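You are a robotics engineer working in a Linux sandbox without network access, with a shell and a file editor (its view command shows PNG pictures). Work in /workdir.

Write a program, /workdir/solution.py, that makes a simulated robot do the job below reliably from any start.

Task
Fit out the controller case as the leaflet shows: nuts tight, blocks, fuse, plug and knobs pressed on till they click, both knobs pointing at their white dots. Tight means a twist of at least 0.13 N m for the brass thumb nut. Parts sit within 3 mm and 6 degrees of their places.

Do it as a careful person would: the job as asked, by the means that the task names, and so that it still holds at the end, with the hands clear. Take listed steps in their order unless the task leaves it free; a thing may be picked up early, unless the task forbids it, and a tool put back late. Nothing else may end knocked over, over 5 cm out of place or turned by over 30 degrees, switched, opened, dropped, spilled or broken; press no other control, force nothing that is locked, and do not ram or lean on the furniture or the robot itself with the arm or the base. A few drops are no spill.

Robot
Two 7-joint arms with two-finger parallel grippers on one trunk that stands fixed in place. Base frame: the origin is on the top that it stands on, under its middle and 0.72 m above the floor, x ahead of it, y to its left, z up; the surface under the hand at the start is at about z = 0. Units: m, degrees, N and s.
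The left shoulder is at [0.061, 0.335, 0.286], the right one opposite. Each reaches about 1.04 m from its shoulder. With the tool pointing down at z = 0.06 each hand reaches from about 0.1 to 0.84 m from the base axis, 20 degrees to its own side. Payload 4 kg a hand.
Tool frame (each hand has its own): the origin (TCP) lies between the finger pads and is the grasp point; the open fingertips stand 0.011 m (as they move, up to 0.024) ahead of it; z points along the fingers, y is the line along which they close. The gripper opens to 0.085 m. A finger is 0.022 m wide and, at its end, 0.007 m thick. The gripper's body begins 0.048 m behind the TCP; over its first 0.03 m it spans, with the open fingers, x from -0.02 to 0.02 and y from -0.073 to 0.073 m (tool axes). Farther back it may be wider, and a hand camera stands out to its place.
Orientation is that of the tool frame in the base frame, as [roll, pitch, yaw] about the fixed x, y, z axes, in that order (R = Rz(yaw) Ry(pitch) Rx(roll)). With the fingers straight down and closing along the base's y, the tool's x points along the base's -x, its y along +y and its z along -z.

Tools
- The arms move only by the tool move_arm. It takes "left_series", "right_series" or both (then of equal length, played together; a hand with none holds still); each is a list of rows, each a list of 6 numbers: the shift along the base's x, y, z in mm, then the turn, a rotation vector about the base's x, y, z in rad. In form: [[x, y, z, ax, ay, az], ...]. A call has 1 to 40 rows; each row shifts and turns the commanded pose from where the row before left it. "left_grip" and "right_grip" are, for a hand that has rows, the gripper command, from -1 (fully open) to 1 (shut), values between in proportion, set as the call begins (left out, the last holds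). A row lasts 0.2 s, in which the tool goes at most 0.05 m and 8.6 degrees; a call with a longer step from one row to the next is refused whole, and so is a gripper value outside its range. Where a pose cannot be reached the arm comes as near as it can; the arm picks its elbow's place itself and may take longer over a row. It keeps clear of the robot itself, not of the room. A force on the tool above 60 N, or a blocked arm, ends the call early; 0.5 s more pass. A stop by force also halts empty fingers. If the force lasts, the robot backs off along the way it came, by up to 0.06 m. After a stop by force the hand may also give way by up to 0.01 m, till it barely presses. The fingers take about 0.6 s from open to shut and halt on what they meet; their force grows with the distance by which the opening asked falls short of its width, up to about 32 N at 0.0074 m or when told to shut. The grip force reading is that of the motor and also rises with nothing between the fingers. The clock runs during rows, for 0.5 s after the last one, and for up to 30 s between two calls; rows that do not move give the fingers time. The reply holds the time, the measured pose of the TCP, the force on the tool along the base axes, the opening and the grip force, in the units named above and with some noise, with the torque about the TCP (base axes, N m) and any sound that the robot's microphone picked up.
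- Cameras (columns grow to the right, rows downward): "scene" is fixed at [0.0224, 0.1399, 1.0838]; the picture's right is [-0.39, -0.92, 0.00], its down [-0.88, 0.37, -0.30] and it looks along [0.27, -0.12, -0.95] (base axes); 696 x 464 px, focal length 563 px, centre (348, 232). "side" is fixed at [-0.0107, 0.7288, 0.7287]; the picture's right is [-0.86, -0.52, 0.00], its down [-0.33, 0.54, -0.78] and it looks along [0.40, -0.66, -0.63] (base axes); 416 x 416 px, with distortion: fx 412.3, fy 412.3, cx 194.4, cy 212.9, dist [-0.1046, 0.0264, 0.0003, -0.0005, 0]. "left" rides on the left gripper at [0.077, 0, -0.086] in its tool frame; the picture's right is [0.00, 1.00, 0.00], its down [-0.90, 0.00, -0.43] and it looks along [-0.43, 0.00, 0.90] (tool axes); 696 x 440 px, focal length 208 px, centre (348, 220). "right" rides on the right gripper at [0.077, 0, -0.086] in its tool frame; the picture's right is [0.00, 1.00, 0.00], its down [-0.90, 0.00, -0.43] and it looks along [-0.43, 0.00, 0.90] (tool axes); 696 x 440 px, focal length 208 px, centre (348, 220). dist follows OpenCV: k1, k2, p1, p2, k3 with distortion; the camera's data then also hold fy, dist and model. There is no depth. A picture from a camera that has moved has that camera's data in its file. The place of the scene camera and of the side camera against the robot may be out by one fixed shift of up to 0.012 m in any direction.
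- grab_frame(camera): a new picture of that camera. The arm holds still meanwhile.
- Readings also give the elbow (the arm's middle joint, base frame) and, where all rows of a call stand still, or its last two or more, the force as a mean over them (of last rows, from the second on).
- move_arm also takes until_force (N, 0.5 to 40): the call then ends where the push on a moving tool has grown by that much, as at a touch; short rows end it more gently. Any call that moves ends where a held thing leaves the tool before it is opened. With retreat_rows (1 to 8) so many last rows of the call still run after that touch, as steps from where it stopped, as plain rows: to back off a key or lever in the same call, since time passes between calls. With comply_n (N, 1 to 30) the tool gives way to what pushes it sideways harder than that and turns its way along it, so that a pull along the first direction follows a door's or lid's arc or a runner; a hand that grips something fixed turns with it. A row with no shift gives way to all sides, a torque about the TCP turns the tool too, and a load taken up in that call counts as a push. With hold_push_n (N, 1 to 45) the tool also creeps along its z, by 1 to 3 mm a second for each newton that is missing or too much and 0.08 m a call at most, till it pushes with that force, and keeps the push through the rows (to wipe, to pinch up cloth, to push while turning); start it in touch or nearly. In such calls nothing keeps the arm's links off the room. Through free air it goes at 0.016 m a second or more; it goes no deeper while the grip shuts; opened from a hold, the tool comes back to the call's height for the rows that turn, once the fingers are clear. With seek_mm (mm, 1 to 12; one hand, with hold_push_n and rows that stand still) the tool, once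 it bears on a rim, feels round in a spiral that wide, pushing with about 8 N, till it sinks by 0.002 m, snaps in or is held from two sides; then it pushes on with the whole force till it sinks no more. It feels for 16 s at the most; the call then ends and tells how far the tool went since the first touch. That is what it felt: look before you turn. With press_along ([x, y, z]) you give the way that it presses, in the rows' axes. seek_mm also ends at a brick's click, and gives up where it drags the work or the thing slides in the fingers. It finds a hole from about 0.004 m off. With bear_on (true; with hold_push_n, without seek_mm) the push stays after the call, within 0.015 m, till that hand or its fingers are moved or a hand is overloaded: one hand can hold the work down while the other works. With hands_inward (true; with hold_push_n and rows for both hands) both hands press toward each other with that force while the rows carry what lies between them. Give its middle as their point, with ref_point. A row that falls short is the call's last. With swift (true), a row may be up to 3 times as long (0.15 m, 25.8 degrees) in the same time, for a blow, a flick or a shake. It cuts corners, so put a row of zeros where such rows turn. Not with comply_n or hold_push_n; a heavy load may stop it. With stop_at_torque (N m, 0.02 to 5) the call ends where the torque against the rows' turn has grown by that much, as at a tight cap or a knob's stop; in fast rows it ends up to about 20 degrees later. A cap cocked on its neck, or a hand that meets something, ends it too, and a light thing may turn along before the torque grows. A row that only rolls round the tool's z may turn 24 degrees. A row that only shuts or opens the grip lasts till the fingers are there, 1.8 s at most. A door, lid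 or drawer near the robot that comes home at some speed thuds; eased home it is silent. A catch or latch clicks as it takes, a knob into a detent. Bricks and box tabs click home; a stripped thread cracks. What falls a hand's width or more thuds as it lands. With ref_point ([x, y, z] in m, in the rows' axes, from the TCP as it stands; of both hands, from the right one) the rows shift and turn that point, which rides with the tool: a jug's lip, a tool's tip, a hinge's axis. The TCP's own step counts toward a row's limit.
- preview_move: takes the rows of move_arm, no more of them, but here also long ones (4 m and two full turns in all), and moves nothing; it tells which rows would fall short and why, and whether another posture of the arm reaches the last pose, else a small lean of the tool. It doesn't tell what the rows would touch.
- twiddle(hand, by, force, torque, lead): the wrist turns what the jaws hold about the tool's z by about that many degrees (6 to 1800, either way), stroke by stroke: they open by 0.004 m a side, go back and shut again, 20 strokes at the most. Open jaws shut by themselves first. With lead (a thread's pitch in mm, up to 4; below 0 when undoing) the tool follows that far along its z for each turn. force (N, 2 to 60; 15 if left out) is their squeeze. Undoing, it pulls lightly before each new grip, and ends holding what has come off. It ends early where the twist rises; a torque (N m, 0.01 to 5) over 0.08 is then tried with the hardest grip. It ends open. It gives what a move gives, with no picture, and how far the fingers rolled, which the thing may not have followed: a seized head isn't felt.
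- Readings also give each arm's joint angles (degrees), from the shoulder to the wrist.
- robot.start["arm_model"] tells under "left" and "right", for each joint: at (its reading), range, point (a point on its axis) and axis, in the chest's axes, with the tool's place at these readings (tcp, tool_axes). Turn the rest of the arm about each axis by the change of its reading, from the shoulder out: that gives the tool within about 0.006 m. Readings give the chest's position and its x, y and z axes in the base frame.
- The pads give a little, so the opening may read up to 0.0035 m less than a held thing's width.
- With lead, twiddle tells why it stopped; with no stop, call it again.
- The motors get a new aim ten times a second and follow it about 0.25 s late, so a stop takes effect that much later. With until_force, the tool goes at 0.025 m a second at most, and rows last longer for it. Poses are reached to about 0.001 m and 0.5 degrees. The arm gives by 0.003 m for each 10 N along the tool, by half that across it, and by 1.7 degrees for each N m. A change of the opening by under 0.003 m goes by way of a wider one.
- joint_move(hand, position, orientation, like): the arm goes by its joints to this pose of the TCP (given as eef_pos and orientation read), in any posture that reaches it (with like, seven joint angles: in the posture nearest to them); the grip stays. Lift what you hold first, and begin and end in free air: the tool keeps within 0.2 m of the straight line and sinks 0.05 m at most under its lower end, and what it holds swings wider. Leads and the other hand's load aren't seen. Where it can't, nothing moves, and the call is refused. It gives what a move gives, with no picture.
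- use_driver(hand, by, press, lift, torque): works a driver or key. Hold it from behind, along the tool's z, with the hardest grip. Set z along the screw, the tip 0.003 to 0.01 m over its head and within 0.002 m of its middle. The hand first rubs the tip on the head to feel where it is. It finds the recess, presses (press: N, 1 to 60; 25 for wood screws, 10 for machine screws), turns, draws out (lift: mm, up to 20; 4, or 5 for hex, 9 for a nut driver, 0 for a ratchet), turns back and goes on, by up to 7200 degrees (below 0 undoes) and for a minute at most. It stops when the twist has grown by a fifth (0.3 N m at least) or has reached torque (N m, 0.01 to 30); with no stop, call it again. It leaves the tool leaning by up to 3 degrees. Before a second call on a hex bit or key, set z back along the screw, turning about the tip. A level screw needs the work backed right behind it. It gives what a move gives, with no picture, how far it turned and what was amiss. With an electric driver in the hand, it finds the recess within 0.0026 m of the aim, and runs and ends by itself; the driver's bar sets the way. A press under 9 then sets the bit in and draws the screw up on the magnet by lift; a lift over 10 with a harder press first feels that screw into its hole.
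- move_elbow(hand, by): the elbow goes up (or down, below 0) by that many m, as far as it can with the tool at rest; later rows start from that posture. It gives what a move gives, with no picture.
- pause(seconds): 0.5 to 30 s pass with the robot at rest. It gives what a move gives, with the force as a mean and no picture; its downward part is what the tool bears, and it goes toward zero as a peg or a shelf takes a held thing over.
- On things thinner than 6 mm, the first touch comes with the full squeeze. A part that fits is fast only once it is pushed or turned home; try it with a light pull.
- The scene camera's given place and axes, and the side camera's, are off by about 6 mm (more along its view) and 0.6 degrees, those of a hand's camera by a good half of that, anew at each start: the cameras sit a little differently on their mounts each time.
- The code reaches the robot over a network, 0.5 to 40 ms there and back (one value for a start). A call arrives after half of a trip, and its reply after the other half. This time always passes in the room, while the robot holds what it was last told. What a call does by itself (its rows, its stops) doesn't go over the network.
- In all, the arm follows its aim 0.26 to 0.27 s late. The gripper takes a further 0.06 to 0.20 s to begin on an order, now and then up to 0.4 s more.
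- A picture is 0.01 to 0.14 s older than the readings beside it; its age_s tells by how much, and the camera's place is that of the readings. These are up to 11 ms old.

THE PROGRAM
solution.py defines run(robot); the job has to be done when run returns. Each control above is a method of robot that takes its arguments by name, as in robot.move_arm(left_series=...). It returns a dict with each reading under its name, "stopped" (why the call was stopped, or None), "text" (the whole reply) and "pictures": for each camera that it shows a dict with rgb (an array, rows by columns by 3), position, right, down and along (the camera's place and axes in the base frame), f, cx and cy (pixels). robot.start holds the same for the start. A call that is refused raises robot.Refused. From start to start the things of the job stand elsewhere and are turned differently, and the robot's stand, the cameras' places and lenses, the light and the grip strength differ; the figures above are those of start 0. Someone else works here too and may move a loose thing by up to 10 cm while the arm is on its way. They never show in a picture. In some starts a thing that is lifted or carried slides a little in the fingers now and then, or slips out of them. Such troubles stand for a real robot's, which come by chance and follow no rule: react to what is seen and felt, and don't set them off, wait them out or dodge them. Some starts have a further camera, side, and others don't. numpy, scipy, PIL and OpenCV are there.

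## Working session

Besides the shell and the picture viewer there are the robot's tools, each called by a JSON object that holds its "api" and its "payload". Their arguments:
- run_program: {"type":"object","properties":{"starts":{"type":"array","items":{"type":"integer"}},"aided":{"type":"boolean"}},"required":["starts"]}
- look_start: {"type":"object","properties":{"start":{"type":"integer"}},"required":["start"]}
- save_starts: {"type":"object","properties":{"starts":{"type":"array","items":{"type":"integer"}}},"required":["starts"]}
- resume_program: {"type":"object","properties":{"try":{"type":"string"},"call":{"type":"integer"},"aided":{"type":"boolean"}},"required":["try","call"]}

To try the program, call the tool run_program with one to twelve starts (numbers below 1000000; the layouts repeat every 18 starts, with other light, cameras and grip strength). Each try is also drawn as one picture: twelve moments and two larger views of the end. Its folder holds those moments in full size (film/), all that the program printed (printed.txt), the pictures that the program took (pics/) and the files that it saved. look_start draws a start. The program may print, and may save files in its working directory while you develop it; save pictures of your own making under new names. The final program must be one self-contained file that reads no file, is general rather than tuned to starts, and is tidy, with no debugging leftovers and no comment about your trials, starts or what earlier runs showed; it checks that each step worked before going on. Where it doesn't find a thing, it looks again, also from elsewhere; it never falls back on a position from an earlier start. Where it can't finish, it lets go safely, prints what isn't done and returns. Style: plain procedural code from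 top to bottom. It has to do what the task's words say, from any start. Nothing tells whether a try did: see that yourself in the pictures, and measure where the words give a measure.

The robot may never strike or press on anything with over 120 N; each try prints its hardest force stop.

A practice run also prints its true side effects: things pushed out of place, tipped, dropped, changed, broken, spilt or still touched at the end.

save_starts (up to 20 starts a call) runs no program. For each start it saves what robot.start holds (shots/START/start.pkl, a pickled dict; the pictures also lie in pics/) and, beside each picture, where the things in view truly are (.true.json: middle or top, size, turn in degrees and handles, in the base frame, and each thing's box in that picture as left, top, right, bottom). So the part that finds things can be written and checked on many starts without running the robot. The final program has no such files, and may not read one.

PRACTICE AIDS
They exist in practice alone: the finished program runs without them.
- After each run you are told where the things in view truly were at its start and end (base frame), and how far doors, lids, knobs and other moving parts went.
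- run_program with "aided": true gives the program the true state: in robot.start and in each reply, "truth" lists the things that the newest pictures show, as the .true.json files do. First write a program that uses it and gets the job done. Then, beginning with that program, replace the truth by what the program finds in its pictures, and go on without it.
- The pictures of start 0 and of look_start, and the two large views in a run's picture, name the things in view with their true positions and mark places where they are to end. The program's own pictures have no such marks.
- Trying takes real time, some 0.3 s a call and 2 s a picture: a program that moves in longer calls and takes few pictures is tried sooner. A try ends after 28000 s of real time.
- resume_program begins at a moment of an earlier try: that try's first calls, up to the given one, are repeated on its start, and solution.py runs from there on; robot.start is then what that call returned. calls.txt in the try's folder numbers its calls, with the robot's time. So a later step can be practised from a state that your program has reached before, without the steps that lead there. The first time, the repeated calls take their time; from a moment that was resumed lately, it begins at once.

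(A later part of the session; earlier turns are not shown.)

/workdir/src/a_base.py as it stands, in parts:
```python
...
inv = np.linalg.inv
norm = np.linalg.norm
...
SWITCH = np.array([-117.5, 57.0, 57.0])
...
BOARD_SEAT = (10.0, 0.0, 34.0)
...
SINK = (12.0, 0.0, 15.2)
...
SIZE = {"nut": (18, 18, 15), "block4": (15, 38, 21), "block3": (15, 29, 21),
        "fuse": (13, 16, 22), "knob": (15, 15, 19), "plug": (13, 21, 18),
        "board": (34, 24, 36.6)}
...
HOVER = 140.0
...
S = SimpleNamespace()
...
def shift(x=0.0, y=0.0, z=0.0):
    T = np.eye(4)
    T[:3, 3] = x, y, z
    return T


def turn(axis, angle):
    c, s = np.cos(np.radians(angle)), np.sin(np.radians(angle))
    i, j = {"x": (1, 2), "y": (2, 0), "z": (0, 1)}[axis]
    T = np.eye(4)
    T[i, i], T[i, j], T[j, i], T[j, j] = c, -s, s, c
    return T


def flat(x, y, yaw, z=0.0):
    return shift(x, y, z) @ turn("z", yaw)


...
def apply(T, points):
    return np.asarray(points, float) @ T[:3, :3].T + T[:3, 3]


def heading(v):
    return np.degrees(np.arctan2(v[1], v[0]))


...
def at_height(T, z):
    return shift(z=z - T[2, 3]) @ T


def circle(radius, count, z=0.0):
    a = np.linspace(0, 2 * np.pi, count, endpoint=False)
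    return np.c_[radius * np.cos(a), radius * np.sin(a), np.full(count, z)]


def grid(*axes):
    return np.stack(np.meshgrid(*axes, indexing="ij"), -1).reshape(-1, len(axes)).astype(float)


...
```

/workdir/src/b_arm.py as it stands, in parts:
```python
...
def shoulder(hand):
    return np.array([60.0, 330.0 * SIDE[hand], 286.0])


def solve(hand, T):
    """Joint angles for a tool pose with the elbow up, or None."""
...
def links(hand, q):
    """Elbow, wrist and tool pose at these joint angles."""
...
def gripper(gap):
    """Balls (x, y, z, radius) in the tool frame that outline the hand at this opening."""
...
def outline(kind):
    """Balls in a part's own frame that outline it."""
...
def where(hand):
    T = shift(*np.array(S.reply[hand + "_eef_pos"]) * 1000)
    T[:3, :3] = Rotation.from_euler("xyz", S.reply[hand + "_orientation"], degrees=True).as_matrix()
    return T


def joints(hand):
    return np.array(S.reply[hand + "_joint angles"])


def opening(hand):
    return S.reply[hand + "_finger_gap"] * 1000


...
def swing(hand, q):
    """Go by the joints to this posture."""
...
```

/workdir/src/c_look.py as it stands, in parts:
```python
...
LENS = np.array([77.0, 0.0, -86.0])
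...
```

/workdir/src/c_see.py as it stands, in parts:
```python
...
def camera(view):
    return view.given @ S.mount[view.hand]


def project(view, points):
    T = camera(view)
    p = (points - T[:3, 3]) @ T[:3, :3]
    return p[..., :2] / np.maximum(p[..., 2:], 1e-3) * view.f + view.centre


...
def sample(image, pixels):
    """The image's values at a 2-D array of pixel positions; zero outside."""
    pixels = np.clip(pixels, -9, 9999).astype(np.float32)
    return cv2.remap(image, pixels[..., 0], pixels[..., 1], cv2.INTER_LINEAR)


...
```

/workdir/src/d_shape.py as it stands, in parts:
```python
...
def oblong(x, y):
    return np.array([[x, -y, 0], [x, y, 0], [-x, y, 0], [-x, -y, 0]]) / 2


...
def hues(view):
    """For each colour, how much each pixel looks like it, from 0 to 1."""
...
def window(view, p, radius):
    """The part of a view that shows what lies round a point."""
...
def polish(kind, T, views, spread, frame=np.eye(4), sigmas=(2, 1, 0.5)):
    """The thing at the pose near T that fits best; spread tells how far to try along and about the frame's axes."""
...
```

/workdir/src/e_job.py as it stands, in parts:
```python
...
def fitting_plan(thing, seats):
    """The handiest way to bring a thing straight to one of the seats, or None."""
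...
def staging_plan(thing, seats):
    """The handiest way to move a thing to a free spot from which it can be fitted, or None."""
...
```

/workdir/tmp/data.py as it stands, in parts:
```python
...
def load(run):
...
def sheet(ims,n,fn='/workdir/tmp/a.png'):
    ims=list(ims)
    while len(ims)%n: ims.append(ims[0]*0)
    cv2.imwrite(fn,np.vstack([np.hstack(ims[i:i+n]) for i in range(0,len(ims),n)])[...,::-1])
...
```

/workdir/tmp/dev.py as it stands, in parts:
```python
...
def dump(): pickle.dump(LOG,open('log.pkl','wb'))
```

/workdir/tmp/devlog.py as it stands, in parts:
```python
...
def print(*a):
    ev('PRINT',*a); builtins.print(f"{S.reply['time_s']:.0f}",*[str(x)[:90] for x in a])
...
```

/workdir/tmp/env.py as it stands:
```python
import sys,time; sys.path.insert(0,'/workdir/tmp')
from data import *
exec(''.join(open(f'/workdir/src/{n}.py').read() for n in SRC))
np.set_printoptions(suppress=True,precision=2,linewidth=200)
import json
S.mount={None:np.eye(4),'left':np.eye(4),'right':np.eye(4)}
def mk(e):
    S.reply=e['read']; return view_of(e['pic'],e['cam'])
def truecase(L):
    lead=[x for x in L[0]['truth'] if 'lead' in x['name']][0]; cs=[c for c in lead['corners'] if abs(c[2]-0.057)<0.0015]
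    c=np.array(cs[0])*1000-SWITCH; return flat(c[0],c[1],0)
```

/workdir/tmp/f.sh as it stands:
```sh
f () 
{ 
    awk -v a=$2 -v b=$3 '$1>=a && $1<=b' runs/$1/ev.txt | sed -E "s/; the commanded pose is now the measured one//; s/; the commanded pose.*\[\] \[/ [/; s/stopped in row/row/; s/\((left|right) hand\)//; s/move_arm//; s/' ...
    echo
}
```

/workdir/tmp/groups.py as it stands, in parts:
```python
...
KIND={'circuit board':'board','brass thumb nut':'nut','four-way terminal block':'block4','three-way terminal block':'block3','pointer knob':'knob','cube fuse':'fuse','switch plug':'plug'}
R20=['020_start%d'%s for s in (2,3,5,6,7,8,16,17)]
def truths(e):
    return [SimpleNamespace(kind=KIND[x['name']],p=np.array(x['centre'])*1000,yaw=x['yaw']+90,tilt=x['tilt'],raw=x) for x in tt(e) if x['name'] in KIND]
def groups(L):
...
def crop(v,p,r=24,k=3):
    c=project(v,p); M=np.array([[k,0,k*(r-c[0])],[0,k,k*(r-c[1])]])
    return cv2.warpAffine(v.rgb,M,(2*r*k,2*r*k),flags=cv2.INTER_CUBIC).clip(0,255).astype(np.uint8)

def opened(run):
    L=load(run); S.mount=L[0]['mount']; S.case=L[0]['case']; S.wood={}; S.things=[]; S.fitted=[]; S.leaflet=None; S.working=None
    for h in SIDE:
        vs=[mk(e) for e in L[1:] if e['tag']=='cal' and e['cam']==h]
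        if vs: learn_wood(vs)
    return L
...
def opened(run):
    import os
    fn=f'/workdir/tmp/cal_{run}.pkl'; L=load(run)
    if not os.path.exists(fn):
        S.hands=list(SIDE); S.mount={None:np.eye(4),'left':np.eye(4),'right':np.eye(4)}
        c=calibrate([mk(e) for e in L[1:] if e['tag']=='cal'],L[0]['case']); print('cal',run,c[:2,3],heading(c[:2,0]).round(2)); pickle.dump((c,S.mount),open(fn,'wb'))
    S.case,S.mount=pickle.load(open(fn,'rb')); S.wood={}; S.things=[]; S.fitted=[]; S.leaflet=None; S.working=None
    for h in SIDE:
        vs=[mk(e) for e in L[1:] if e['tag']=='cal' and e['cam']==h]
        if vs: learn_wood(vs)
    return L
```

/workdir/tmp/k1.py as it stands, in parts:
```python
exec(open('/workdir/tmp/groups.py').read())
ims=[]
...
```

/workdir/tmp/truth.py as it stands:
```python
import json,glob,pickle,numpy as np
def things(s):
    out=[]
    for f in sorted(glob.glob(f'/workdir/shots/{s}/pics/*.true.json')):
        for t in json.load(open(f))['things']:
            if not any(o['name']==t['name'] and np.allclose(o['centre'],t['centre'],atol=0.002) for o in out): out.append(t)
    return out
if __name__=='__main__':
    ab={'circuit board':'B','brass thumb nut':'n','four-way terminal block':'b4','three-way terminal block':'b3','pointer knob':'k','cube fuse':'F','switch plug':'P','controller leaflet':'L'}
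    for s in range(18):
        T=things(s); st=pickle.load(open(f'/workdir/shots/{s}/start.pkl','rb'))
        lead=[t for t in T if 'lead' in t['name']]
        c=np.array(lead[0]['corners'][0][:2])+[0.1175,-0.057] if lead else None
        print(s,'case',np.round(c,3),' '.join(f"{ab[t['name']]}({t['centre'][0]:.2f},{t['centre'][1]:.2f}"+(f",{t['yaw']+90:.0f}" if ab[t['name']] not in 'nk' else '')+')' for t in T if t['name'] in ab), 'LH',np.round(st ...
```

View /workdir/tmp/a.png

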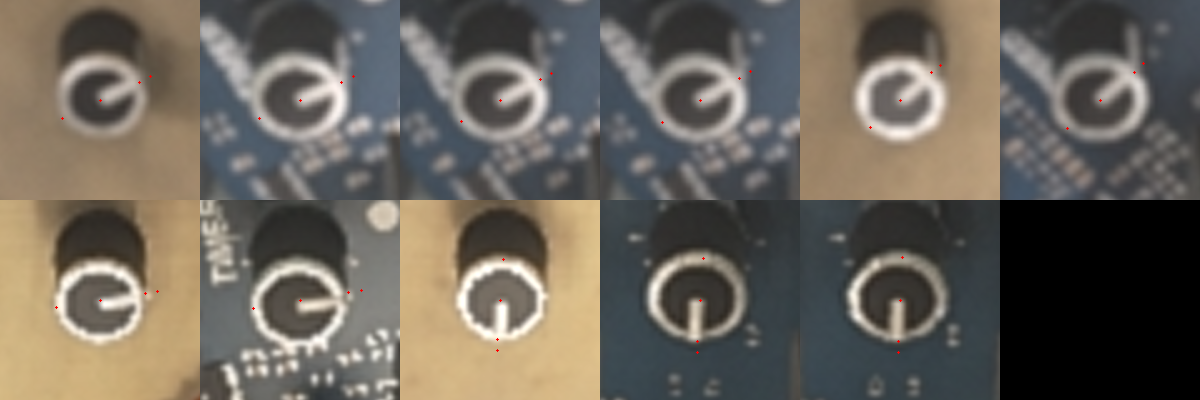

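```bash
cd /workdir; export OMP_NUM_THREADS=1 OPENBLAS_NUM_THREADS=1; cat > tmp/mv.py <<'E'
import sys,pickle,numpy as np
sys.path.insert(0,'/workdir/tmp'); from data import tt
for run in sys.argv[1:]:
    L=pickle.load(open(f'/workdir/runs/{run}/log.pkl','rb')); last=None; out=[]
    for i,e in enumerate(L):
        if e.get('truth') is None: continue
        for x in tt(e):
            if x['name']=='switch plug':
                s=np.r_[np.array(x['centre'])*1000,x['yaw']+90,x['tilt']].round().astype(int)
                if last is None or np.abs(s-last).max()>3: out.append(f"#{i} t{e.get('t',0):.0f} {s.tolist()}"); last=s
    print(run,'; '.join(out))
E
python tmp/mv.py 027_start10 027_start7 027_start0 027_start5; source tmp/f.sh; f 027_start10 640 772 | grep -v until | cut -c1-130
cat > tmp/show.py <<'E'
exec(open('/workdir/tmp/groups.py').read())
L=opened(sys.argv[1]); ims=[]; r,k=int(sys.argv[2]),int(sys.argv[3]); p=np.array(eval(sys.argv[4]),float)
for i in map(int,sys.argv[5:]):
    e=L[i]; v=mk(e); im=crop(v,p,r,k).copy(); cv2.putText(im,f"#{i} t{e['t']:.0f}",(4,14),0,.5,(255,255,0)); ims.append(im)
sheet(ims,min(len(ims),1300//(2*r*k)))
E
```

```text
027_start10 #0 t0 [430, 152, 9, -25, 0]; #65 t773 [274, 125, 37, -48, 118]; #66 t788 [289, 147, 12, 23, 90]; #67 t792 [288, 146, 12, 40, 89]; #68 t795 [278, 141, 12, 113, 86]; #69 t806 [261, 137, 12, 110, 90]; #70 t818 [256, 117, 7, 25, 90]; #71 t827 [257, 119, 7, 17, 90]; #74 t835 [257, 121, 7, 23, 90]; #77 t864 [258, 127, 8, 14, 97]; #78 t878 [251, 119, 7, 25, 90]
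027_start7 #0 t0 [456, 183, 7, 99, 90]; #37 t358 [461, 184, 7, 96, 90]; #66 t755 [476, 186, 7, 127, 90]; #70 t812 [453, 261, 13, 146, 72]; #74 t864 [450, 261, 11, 158, 80]
027_start0 #0 t0 [393, 213, 9, 130, 0]; #102 t1019 [471, 58, 68, 0, 0]; #103 t1028 [471, 58, 42, 0, 0]
027_start5 #0 t0 [464, 165, 9, 231, 0]; #104 t1055 [471, 57, 68, -1, 1]; #105 t1064 [471, 58, 43, -1, 1]
663 {stop_at_torque: 0.1} -> row 15 : the torque grew by the amoun [] [315.3, 54.6, 63.1] F [0.5, 0.7, -0.3] gap 17.5
671 {stop_at_torque: 0.25} -> row 5 : the torque grew by the amount [] [314.5, 55.3, 63.7] F [0.0, -1.0, 1.7] gap 17.7
672 twist 0.22 31.0 [38.0, 42.0, -28.0, 102.0, 28.0, 43.0, 69.0]
681 check_seat #50 right lean 0 nut[315, 55, 42] y60 t0 q1.31 (err [0.2, -0.1, 0.9] 0 tilt 0) moved [0.2, -0.1, 0.4] 
689 check_seat #53 right lean 0 board[367, 10, 49] y-0 t0 q1.47 (err [-0.4, 0.1, 0.2] -0 tilt 0) moved [-0.3, 0.2, -0.0] 
689 == fit block4
698 inspect block4 [376.0, 209.0, 11.0] #54+3 -> block4[376, 210, 11] y174 t2 q1.47 (err [-0.0, -0.3, -0.2] -0 tilt 0) | others: [
707 confirm #57 right lean 0 block4[376, 209, 11] y174 t2 q1.52 (err [-0.0, -0.6, -0.2] 0 tilt 0) moved [-0.0, -0.3, 0.0] 
720 check_hold #58 right lean 0 block4[273, -42, 69] y-180 t3 q1.25 (err [-0.7, -0.1, 0.7] 0 tilt 1) moved [0.0, -0.0, 0.6] pitch 
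732 check_seat #60 right lean 0 block4[273, -42, 45] y180 t0 q1.46 (err [-0.5, 0.2, 1.1] -0 tilt 0) moved [-0.1, 0.0, 0.7] 
732 == fit block3
742 inspect block3 [287.0, 136.0, 10.0] #61+3 -> block3[287, 137, 10] y9 t0 q1.14 (err [0.2, -0.4, -0.5] 0 tilt 0) | others: []
752 confirm #64 right lean 30 block3[288, 135, 10] y9 t0 q1.02 (err [0.7, -1.6, -0.5] -0 tilt 0) moved [0.5, -1.2, 0.0] 
```

```bash
cd /workdir; export OMP_NUM_THREADS=1 OPENBLAS_NUM_THREADS=1; python tmp/show.py 027_start10 105 2 "(290,130,20)" 61 62 64 65 106 107
```

```text
cal 027_start10 [344.93   9.96] -0.02
```

View /workdir/tmp/a.png

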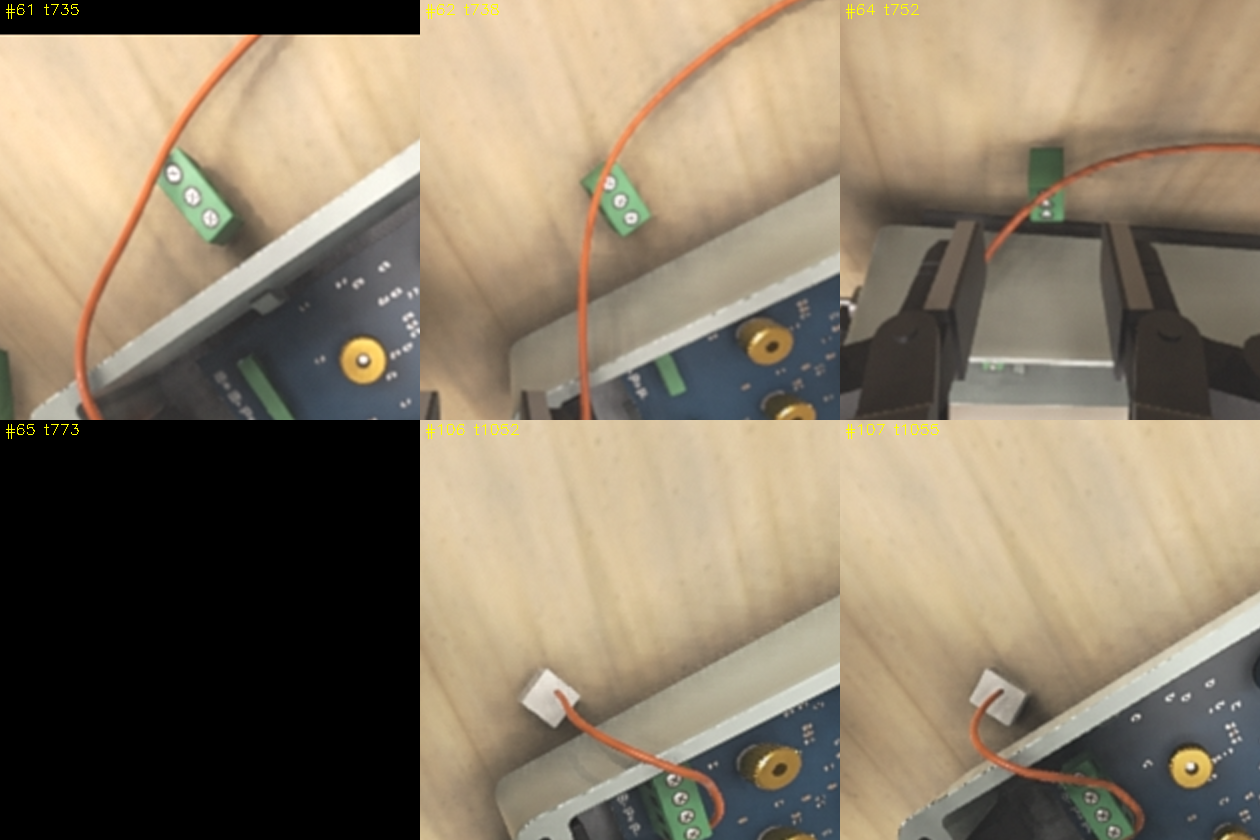

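```bash
cd /workdir; export OMP_NUM_THREADS=1 OPENBLAS_NUM_THREADS=1; cat >> tmp/groups.py <<'E'
def state(L,i):
    """planner state as logged at entry i"""
    e=L[i]; S.reply=e['read']; S.hands=L[0]['hands']; S.rest=L[0]['rest']; S.leaflet=L[0]['leaflet']; S.working=e['cam']; S.lead=e['lead']; S.held=None
    S.things=[SimpleNamespace(kind=k,T=T,quality=q) for k,T,q in e['things']]; S.fitted=[SimpleNamespace(kind=k,T=T) for k,T in e['fitted']]
    S.clutter=np.array([t.p[:2] for t in truths(L[0])]+[[0,0]])
def plot(sets,c,half=90,k=3):
    """top view and two side views of coloured point sets"""
    ims=[]
    for a,b in ((0,1),(0,2),(1,2)):
        im=np.full((2*half*k,2*half*k,3),255,np.uint8)
        for pts,col in sets:
            for p in pts: cv2.circle(im,(int((p[a]-c[a]+half)*k),int((half-p[b]+c[b])*k)),max(1,int(p[3]*k)) if len(p)>3 else 1,col,1)
        ims.append(im)
    return ims
E
cat > tmp/k2.py <<'E'
exec(open('/workdir/tmp/groups.py').read())
L=opened('027_start10'); state(L,64); t=[t for t in S.things if t.kind=='block3'][0]; T=where('right'); print(T.round(2),t.T[:3,3],opening('right'))
S.reply=L[63]['read']; seat=S.fitted[0].T@inv(shift(*SINK))@shift(-81,0,10.5)
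c,w,g=fitting_plan(t,[seat,seat@turn('z',180)]); print(c,w.entry,w.take.round(2),w.gap)
b=gripper(w.gap); b=b[b[:,3]==0]
sheet(plot([(S.lead,(255,120,0)),(apply(t.T,outline('block3')[:,:3]),(0,160,0)),(apply(w.take,b[:,:3]),(0,0,255)),(apply(shift(*w.entry)@w.take,b[:,:3]),(200,0,200)),(apply(S.case,grid(range(-140,140,2),[90],(0,78))),(0,0,0))],t.T[:3,3]+(0,0,40),70),3)
E
python tmp/k2.py; awk '$2>=750 && $2<=775' runs/027_start10/calls.txt | tr '\n' ';'
```

```text
[[ -0.14   0.99   0.07 279.2 ]
 [  0.86   0.15  -0.49 188.1 ]
 [ -0.5   -0.    -0.87  79.  ]
 [  0.     0.     0.     1.  ]] [287.18 136.58  10.5 ] 34.6
326.33698367093496 [-7.06 44.44 -0.  ] [[ -0.14   0.99   0.08 286.  ]
 [  0.86   0.16  -0.49 143.99]
 [ -0.5    0.    -0.87  34.28]
 [  0.     0.     0.     1.  ]] 35
412 750.4 s joint_move;413 751.5 s joint_move;414 752.5 s pause;415 752.6 s grab_frame;416 753.6 s joint_move;417 756.1 s move_arm;418 759.6 s move_arm;419 761.2 s move_arm;420 761.9 s move_arm;421 764.9 s move_arm;422 766.4 s move_arm;423 767.9 s move_arm;424 770.9 s joint_move;425 772.1 s joint_move;426 773.1 s pause;427 773.2 s grab_frame;428 774.5 s move_arm;
```

View /workdir/tmp/a.png

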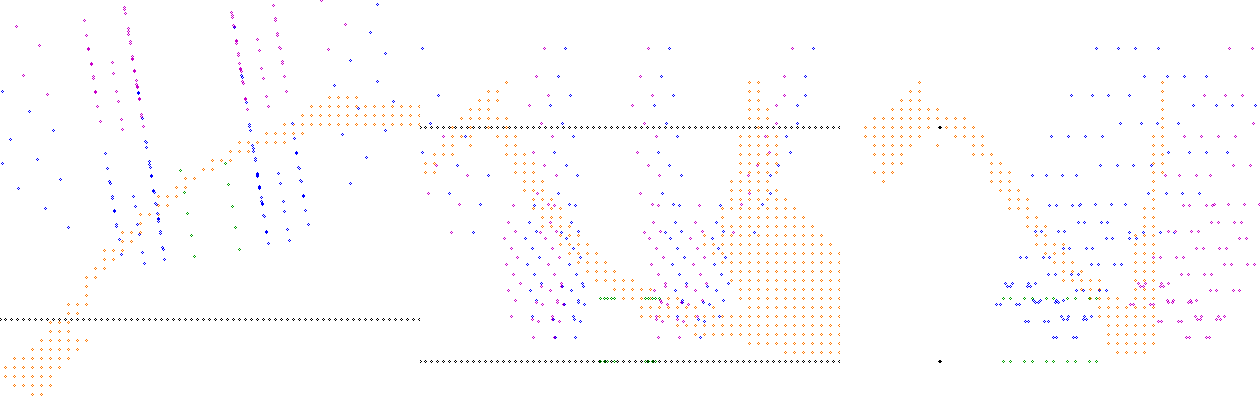

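```bash
cd /workdir; export OMP_NUM_THREADS=1 OPENBLAS_NUM_THREADS=1; cat > tmp/k3.py <<'E'
exec(open('/workdir/tmp/groups.py').read())
from truth import things
ims=[]
for n in range(18):
    th=things(n); th=th['things'] if isinstance(th,dict) else th
    ld=[x for x in th if 'lead' in x['name']][0]; C=np.array(ld['corners'])*1000
    if n==0: print({k:v for k,v in ld.items() if k!='corners'},C.round())
    c=[p for p in C if abs(p[2]-57)<1.5][0]; yaw=45 if n==1 else 0
    case=flat(*(c-apply(turn('z',yaw),SWITCH))[:2],yaw); im=np.full((200,260,3),255,np.uint8); f=lambda p:tuple(((apply(inv(case),p)[:2]*(1,-1)+(280,340))*.5).round().astype(int).tolist())
    cv2.polylines(im,[np.array([f(apply(case,p)) for p in oblong(279,180)])],True,(0,0,0))
    for p in C: cv2.circle(im,f(p),1,(255,100,0) if p[2]>24 else (200,0,0),-1)
    for x in th:
        if x['name'] in KIND and KIND[x['name']]!='board':
            k=KIND[x['name']]; T=flat(x['centre'][0]*1000,x['centre'][1]*1000,x['yaw']+90)
            cv2.polylines(im,[np.array([f(apply(T,p)) for p in oblong(*SIZE[k][:2])])],True,{'nut':(180,150,0),'knob':(0,0,0),'plug':(0,0,255),'fuse':(255,0,255)}.get(k,(0,160,0)))
    cv2.circle(im,f(shoulder('left')),24,(150,150,150)); cv2.putText(im,str(n),(2,12),0,.5,(0,0,0)); im[-1]=0; im[:,-1]=0; ims.append(im)
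sheet(ims,5)
E
python tmp/k3.py
```

```text
{'name': 'orange switch lead', 'centre': [0.335, 0.132, 0.03], 'top_z': 0.084, 'box': [82, 37, 228, 139]} [[277.  68.  57.]
 [277.  68.  57.]
 [410. 177.   5.]
 [397. 208.  13.]]
```

View /workdir/tmp/a.png

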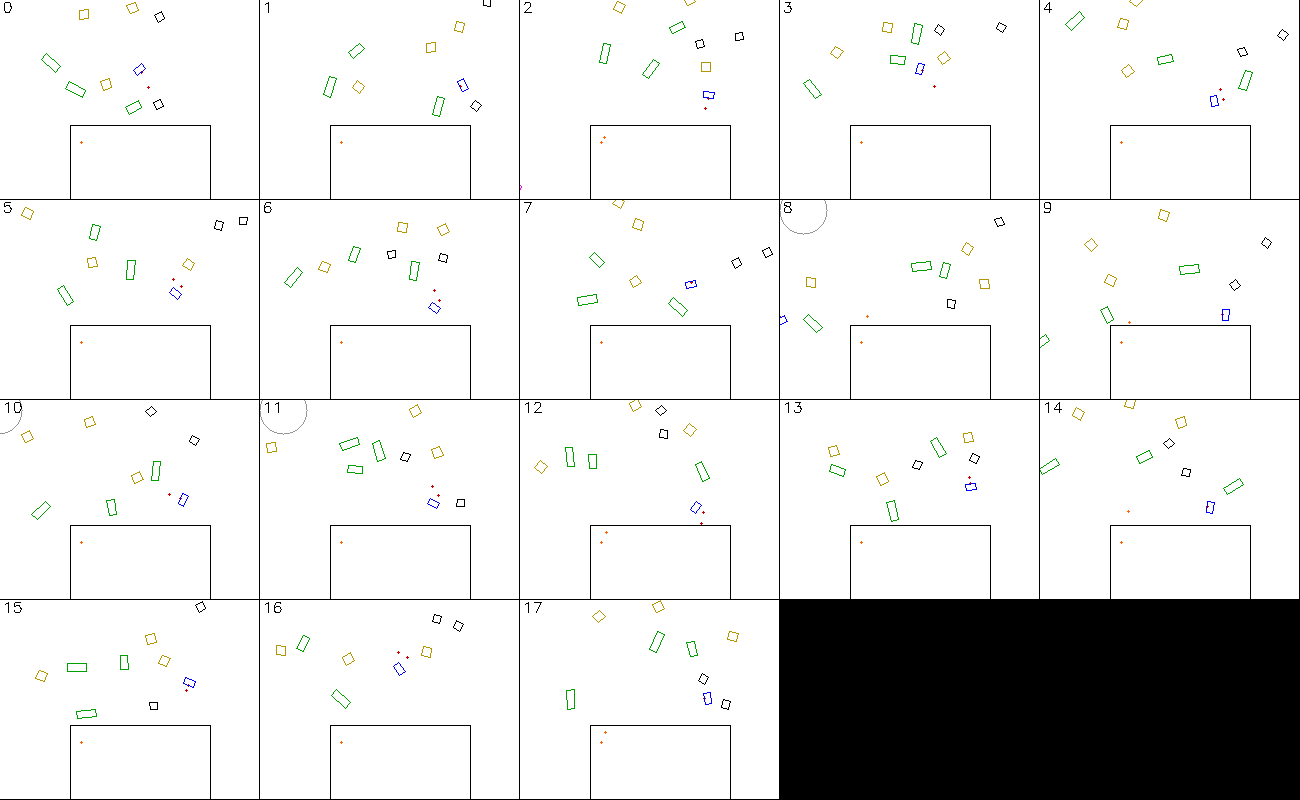

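```bash
cd /workdir; export OMP_NUM_THREADS=1 OPENBLAS_NUM_THREADS=1; cat > tmp/k4.py <<'E'
exec(open('/workdir/tmp/groups.py').read())
ims=[]
for run,ids in (('027_start0',(13,17,103,104)),('027_start7',(17,70))):
    L=opened(run)
    for i in ids:
        if i in(13,17):
            i=min(range(1,18),key=lambda j:norm(camera(mk(L[j]))[:3,3]-apply(S.case,(-60,150,300) if i==17 else (-200,0,200))))
        v=mk(L[i]); im=crop(v,apply(S.case,(-20,90,40)),140,1).copy(); im=cv2.resize(im,None,fx=1.5,fy=1.5); cv2.putText(im,f"{run} #{i}",(4,14),0,.5,(255,255,0)); ims.append(im)
sheet(ims,3)
E
python tmp/k4.py
```

```text
cal 027_start7 [394.93  10.02] -0.02
```

View /workdir/tmp/a.png

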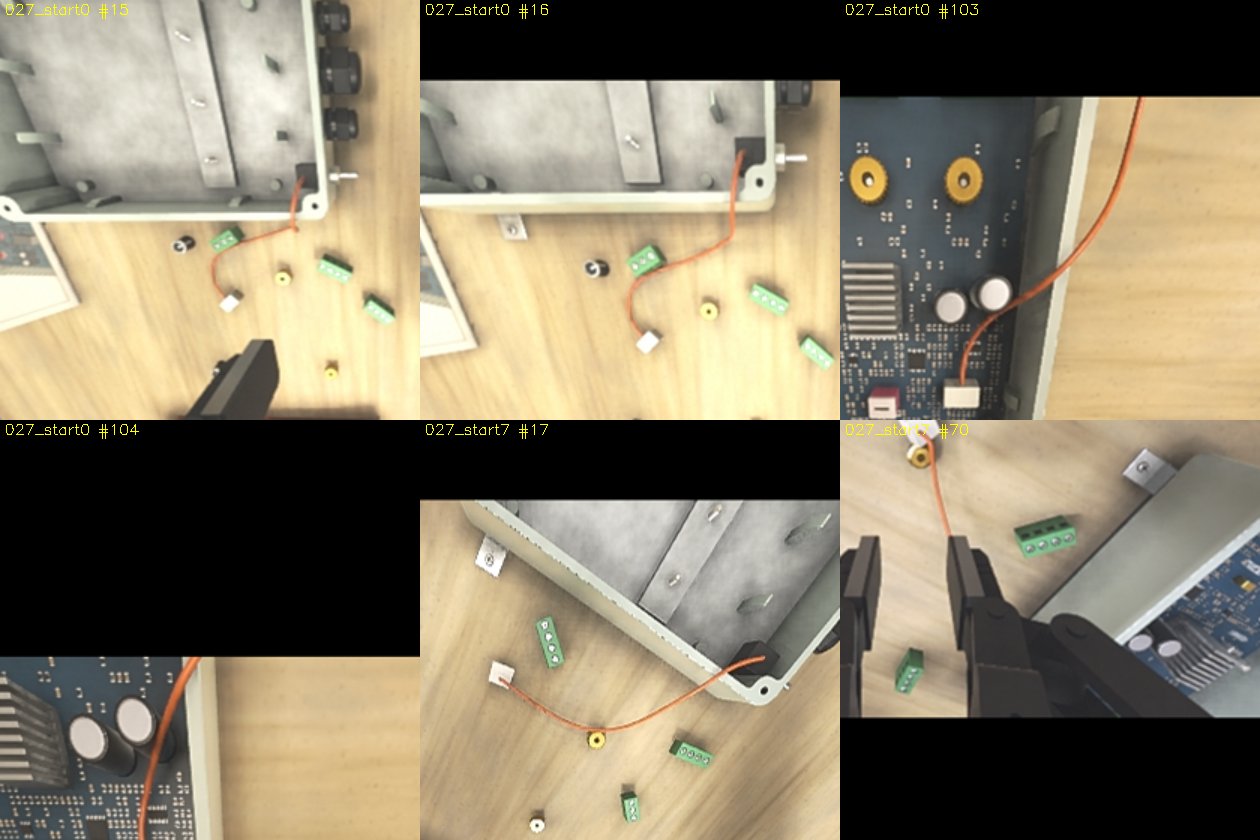

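```bash
cd /workdir; export OMP_NUM_THREADS=1 OPENBLAS_NUM_THREADS=1; cat > tmp/k5.py <<'E'
exec(open('/workdir/tmp/groups.py').read())
for run,i,kind,place,spot in (('027_start14',36,'nut',(-40,-45,7.5),(275,190)),('027_start1',71,'fuse',(72,0,11),(881,-576))):
    L=opened(run); state(L,i); h=L[i]['cam']; print(joints(h),where(h)[:3,3]); t=min([t for t in S.things if t.kind==kind],key=lambda t:norm(t.T[:3,3]-where(h)[:3,3]))
    S.reply=L[i-1]['read']; seat=S.case@shift(*BOARD_SEAT)@shift(*place); free_spots=lambda t:[np.array(spot,float)]
    c,w,g=staging_plan(t,[seat@turn('z',y) for y in range(0,360,15 if kind=='nut' else 180)]); a,b=at_height(w.take,HOVER),at_height(g@inv(w.grasp),HOVER)
    print(w.hand,solve(w.hand,a),solve(w.hand,b),b.round(3).tolist())
L=opened('027_start0')
for i in (74,75,76,77): e=L[i]; S.reply=e['read']; h=e['cam']; print(i,e['t'],h,joints(h),[x.round() for x in links(h,joints(h))[:2]],where(h)[:3,3])
E
python tmp/k5.py; awk '$2>=810 && $2<=848' runs/027_start0/calls.txt | tr '\n' ';'
```

```text
cal 027_start14 [394.89  10.11] -0.12
[   8.    25.4   -0.4  132.9   16.1   34.8 -157.7] [296.7 342.9  75. ]
left [   8.43   15.2     0.    128.45   11.77   49.1  -152.15] [ 25.09  18.61   0.   122.85  -7.96  52.45 160.53] [[-0.966, -0.0, -0.259, 278.882], [-0.0, 1.0, -0.0, 190.0], [0.259, -0.0, -0.966, 140.0], [0.0, 0.0, 0.0, 1.0]]
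479 810.6 s joint_move;480 811.7 s pause;481 811.7 s grab_frame;482 814.2 s joint_move;483 815.2 s pause;484 815.3 s grab_frame;485 816.8 s joint_move;486 818.0 s joint_move;487 819.0 s pause;488 819.0 s grab_frame;489 821.3 s joint_move;490 823.8 s joint_move;491 825.1 s joint_move;492 830.6 s joint_move;493 834.2 s joint_move;494 835.2 s move_arm;495 844.9 s joint_move;496 846.2 s joint_move;497 847.2 s pause;498 847.2 s grab_frame;Traceback (most recent call last):
  File "/workdir/tmp/k5.py", line 3, in <module>
    L=opened(run); state(L,i); h=L[i]['cam']; print(joints(h),where(h)[:3,3]); t=min([t for t in S.things if t.kind==kind],key=lambda t:norm(t.T[:3,3]-where(h)[:3,3]))
  File "<string>", line 58, in opened
TypeError: 'NoneType' object is not subscriptable
```

View /workdir/runs/027_start0/film.png

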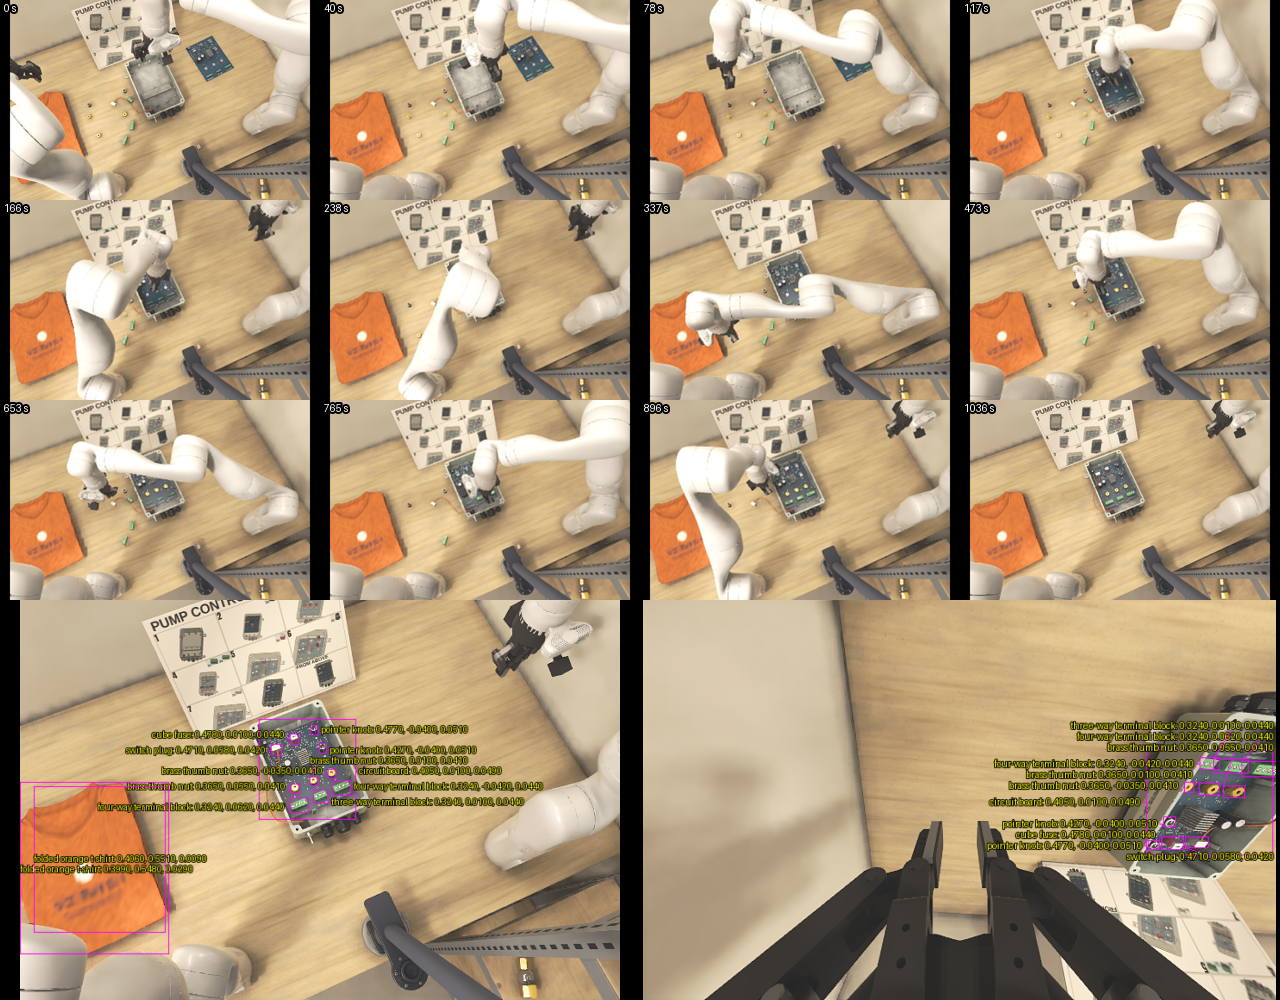

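```bash
cd /workdir; export OMP_NUM_THREADS=1 OPENBLAS_NUM_THREADS=1; sed -i "s/S.hands=list(SIDE); S.mount={None/S.hands=L[0]['hands']; S.mount={None/" tmp/groups.py; python tmp/k5.py; python - <<'E'
import sys; sys.path.insert(0,'/workdir/tmp')
exec(open('/workdir/tmp/groups.py').read())
for run in('027_start0','027_start10','027_start1'):
    L=opened(run); print(run,[(x['name'],x['centre']) for e in L[1:] for x in tt(e) if x['name'] not in KIND and not any(k in x['name'] for k in('lead','shirt','leaflet'))][:3])
E
```

```text
[   8.    25.4   -0.4  132.9   16.1   34.8 -157.7] [296.7 342.9  75. ]
left [   8.43   15.2     0.    128.45   11.77   49.1  -152.15] [ 25.09  18.61   0.   122.85  -7.96  52.45 160.53] [[-0.966, -0.0, -0.259, 278.882], [-0.0, 1.0, -0.0, 190.0], [0.259, -0.0, -0.966, 140.0], [0.0, 0.0, 0.0, 1.0]]
cal 027_start1 [ 696.53 -420.8 ] 45.09
[-13.3  75.5  -0.3  32.1  27.5  32.1 141.8] [ 931.7 -610.4   77.6]
right [-13.04  71.5    0.    29.62  23.46  38.08 146.47] [ -26.12   62.65    0.     49.89  -44.62   38.06 -113.45] [[-0.693, -0.202, 0.693, 870.612], [-0.143, 0.979, 0.143, -578.141], [-0.707, 0.0, -0.707, 140.0], [0.0, 0.0, 0.0, 1.0]]
74 811.7 right [  68.9   38.6    1.7   82.2   -1.2   59.3 -156.9] [array([155., -85., 615.]), array([260., 163., 454.])] [259.6 163.3 143.6]
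75 815.2 right [  78.9   25.5    0.5  110.8   -0.3   43.6 -138.1] [array([  95., -152.,  666.]), array([139.,  60., 439.])] [138.3  61.2 128.5]
76 819.0 right [  87.5   13.5   -2.1  131.2    0.6   35.2 -150. ] [array([  64., -232.,  695.]), array([ 64., -50., 439.])] [ 61.4 -50.1 128.9]
77 847.2 left [87.3 38.7 -1.5 99.9 -0.3 56.3 -5.1] [array([ 72.,  67., 614.]), array([  74., -141.,  379.])] [ 64.2 -61.6  79.1]
027_start0 [('second ball valve lever', [-0.233, -0.263, -0.073]), ('ball valve', [-0.219, -0.269, -0.099]), ('second ball valve lever', [-0.233, -0.263, -0.073])]
027_start10 [('ball valve', [-0.269, -0.269, -0.099]), ('copper elbow', [-0.276, -0.3, 0.39]), ('ball valve', [-0.269, -0.269, -0.099])]
027_start1 [('copper elbow', [0.476, -1.079, 0.39]), ('copper elbow', [0.476, -1.079, 0.39]), ('second ball valve lever', [0.445, -1.058, -0.073])]
```

```bash
cd /workdir; for f in runs/0{15,20,27}_*/calls.txt; do awk '{d=$2-t; t=$2; if($4=="joint_move" && p!="grab_frame" && d>9) printf "%.1f ", d; p=$4}' $f; done; echo; echo; for f in runs/027_*/calls.txt; do awk '{d=$2-t; t=$2; if($4=="joint_move" && p=="grab_frame" && d>9) printf "%.1f ", d; p=$4}' $f; done; echo; grep -n "joint_move" -r runs/027_start14/printed.txt | head -2; ls runs/027_start14
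```

```text
16.6 11.0 12.6 9.5 11.5 9.4 9.6 15.0 11.3 11.6 13.9 9.2 9.4 14.6 9.1 12.6 10.2 11.7 10.7 10.9 9.7 9.7 9.1 10.7 10.8 

10.2 9.9 11.2 11.3 10.1 10.0 10.1 23.6 
1:355 nut: joint_move was refused: it found no way there; nothing moved
2:355 nut: joint_move was refused: it found no way there; nothing moved
calls.txt
ev.txt
film
film.png
log.pkl
pics
pics.pkl
printed.txt
solution.py
```

```bash
cd /workdir; cat src/a_base.py src/b_arm.py > solution.py; cat >> solution.py <<'E'
def run(robot):
    vars(S).update(robot=robot,reply=robot.start,clicked=False,held=None,aim={})
    h='left'; q0=joints(h); print(q0)
    g=np.array([25.09,18.61,0,122.85,-7.96,52.45,160.53])
    def go(q):
        t=S.reply['time_s']
        try: swing(h,q); print('ok',q.round(),joints(h).round(),round(S.reply['time_s']-t,1)); return True
        except Trouble as e: print('NO',q.round()); return False
    for q7 in (160.5,140,120,100,60,30):
        if go(np.r_[g[:6],q7]): break
    go(g); go(np.r_[g[:6],-152]); go(q0)
E
```

```text
(no output)
```

{"api": "resume_program", "payload": {"try": "027_start14", "call": 200}}

```text
start 14: the program ran to its end; ended at 390 s after 8 calls; force stops 0; side effects: kit nut1 is still touched; picture: runs/028_start14/film.png
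truly, at the start (base frame, m): circuit board middle [0.353, -0.23, 0.018], turned 99.0 degrees; brass thumb nut middle [0.19, 0.324, 0.008], turned -27.0 degrees; brass thumb nut middle [0.294, 0.346, 0.008], turned 168.0 degrees; brass thumb nut middle [0.396, 0.307, 0.008], turned 15.0 degrees; four-way terminal block middle [0.132, 0.219, 0.011], turned 30.0 degrees; three-way terminal block middle [0.323, 0.238, 0.011], turned -154.0 degrees; four-way terminal block middle [0.501, 0.179, 0.011], turned -149.0 degrees; pointer knob middle [0.406, 0.207, 0.01], turned -9.0 degrees; pointer knob middle [0.372, 0.265, 0.01], turned -140.0 degrees; cube fuse middle [0.141, -0.269, 0.011], turned -103.0 degrees; switch plug middle [0.454, 0.137, 0.009], turned -97.0 degrees; orange switch lead middle [0.334, 0.128, 0.03]; folded orange t-shirt middle [0.398, 0.548, 0.029], turned -89.0 degrees; folded orange t-shirt middle [0.405, 0.551, 0.009], turned -91.0 degrees; controller leaflet middle [0.66, 0.059, 0.133], turned -88.0 degrees
truly, at the end (base frame, m): circuit board middle [0.405, 0.011, 0.049], turned -90.0 degrees; brass thumb nut middle [0.19, 0.324, 0.008], turned -27.0 degrees; brass thumb nut middle [0.292, 0.346, 0.118], turned 168.0 degrees; brass thumb nut middle [0.365, 0.01, 0.041], turned 14.0 degrees; four-way terminal block middle [0.132, 0.219, 0.011], turned 30.0 degrees; three-way terminal block middle [0.323, 0.238, 0.011], turned -154.0 degrees; four-way terminal block middle [0.501, 0.179, 0.011], turned -149.0 degrees; pointer knob middle [0.406, 0.207, 0.01], turned -9.0 degrees; pointer knob middle [0.372, 0.265, 0.01], turned -140.0 degrees; cube fuse middle [0.141, -0.269, 0.011], turned -103.0 degrees; switch plug middle [0.454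, 0.137, 0.009], turned -97.0 degrees; orange switch lead middle [0.334, 0.128, 0.03]; folded orange t-shirt middle [0.398, 0.548, 0.029], turned -89.0 degrees; folded orange t-shirt middle [0.405, 0.551, 0.009], turned -91.0 degrees
[  14.2   15.     6.9  128.7    9.8   48.8 -149.7]
NO [ 25.  19.   0. 123.  -8.  52. 160.]
NO [ 25.  19.   0. 123.  -8.  52. 140.]
NO [ 25.  19.   0. 123.  -8.  52. 120.]
NO [ 25.  19.   0. 123.  -8.  52. 100.]
ok [ 25.  19.   0. 123.  -8.  52.  60.] [ 24.  18.  -2. 123.  -7.  52.  59.] 11.4
ok [ 25.  19.   0. 123.  -8.  52. 161.] [ 21.  19.  -5. 123.  -6.  52. 159.] 5.7
ok [  25.   19.    0.  123.   -8.   52. -152.] [  28.   18.    3.  123.   -9.   53. -151.] 16.4
ok [  14.   15.    7.  129.   10.   49. -150.] [  15.   15.    8.  129.    9.   49. -149.] 1.6
```

```bash
cd /workdir; export OMP_NUM_THREADS=1 OPENBLAS_NUM_THREADS=1
cat > tmp/k6.py <<'E'
exec(open('/workdir/tmp/groups.py').read())
D=[]
for run in R20+['027_start%d'%s for s in(0,5,10)]:
    L=opened(run)
    for i,e in enumerate(L):
        if i==0 or e.get('truth') is None or e.get('held'): continue
        for t in truths(e):
            if t.kind=='knob' and t.tilt<3:
                S.reply=e['read']; T=flat(*t.p[:2],t.yaw,9.5 if t.p[2]<20 else 51.5); c=apply(inv(T)@where(e['cam']),LENS)
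                if norm(c)<290:
                    v=mk(e); px=project(v,T[:3,3][None,None])
                    if sample(v.free,px).min()<1 or px.min()<30 or px[0,0,0]>666: continue
                    hues(v); w=window(v,T[:3,3],25); w.rgb=w.rgb.copy(); w.free=w.free.copy(); w.hues={k:h.copy() for k,h in w.hues.items()}; w.given=camera(v); w.hand=None
                    D.append((run,i,T,c,w))
pickle.dump(D,open('/workdir/tmp/knobs.pkl','wb')); print(len(D))
ims=[]
for run,i,T,c,w in sorted([d for d in D if abs(heading(-d[3][:2]))<50 and norm(d[3][:2])>50],key=lambda d:norm(d[3]))[:12]:
    T=polish('knob',T,[w],(.7,.7,0,0,0,0)).T
    a,z=np.meshgrid(np.radians(np.arange(-60,60.1,1.6)),np.arange(12,-11,-.2))
    im=cv2.remap(w.rgb,*np.moveaxis(project(w,apply(T,np.stack([-7.2*np.cos(a),-7.2*np.sin(a),z],-1))).astype(np.float32),-1,0),cv2.INTER_CUBIC).clip(0,255).astype(np.uint8)
    im[::5,37]=(255,0,0); ims.append(np.hstack([cv2.resize(im,(132,200)),crop(w,T[:3,3],20,5)])); print(c.round(),end=' ')
sheet(ims,4)
E
python tmp/k6.py
```

```text
611
[-56. -21. 148.] [-54. -57. 141.] [-66. -22. 153.] [-72.  27. 154.] [-55. -55. 153.] [-55. -53. 154.] [-76.  15. 154.] [-75. -17. 154.] [-69. -34. 154.] [-51. -57. 154.] [-72.  29. 154.] [-61.  47. 154.] 
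```

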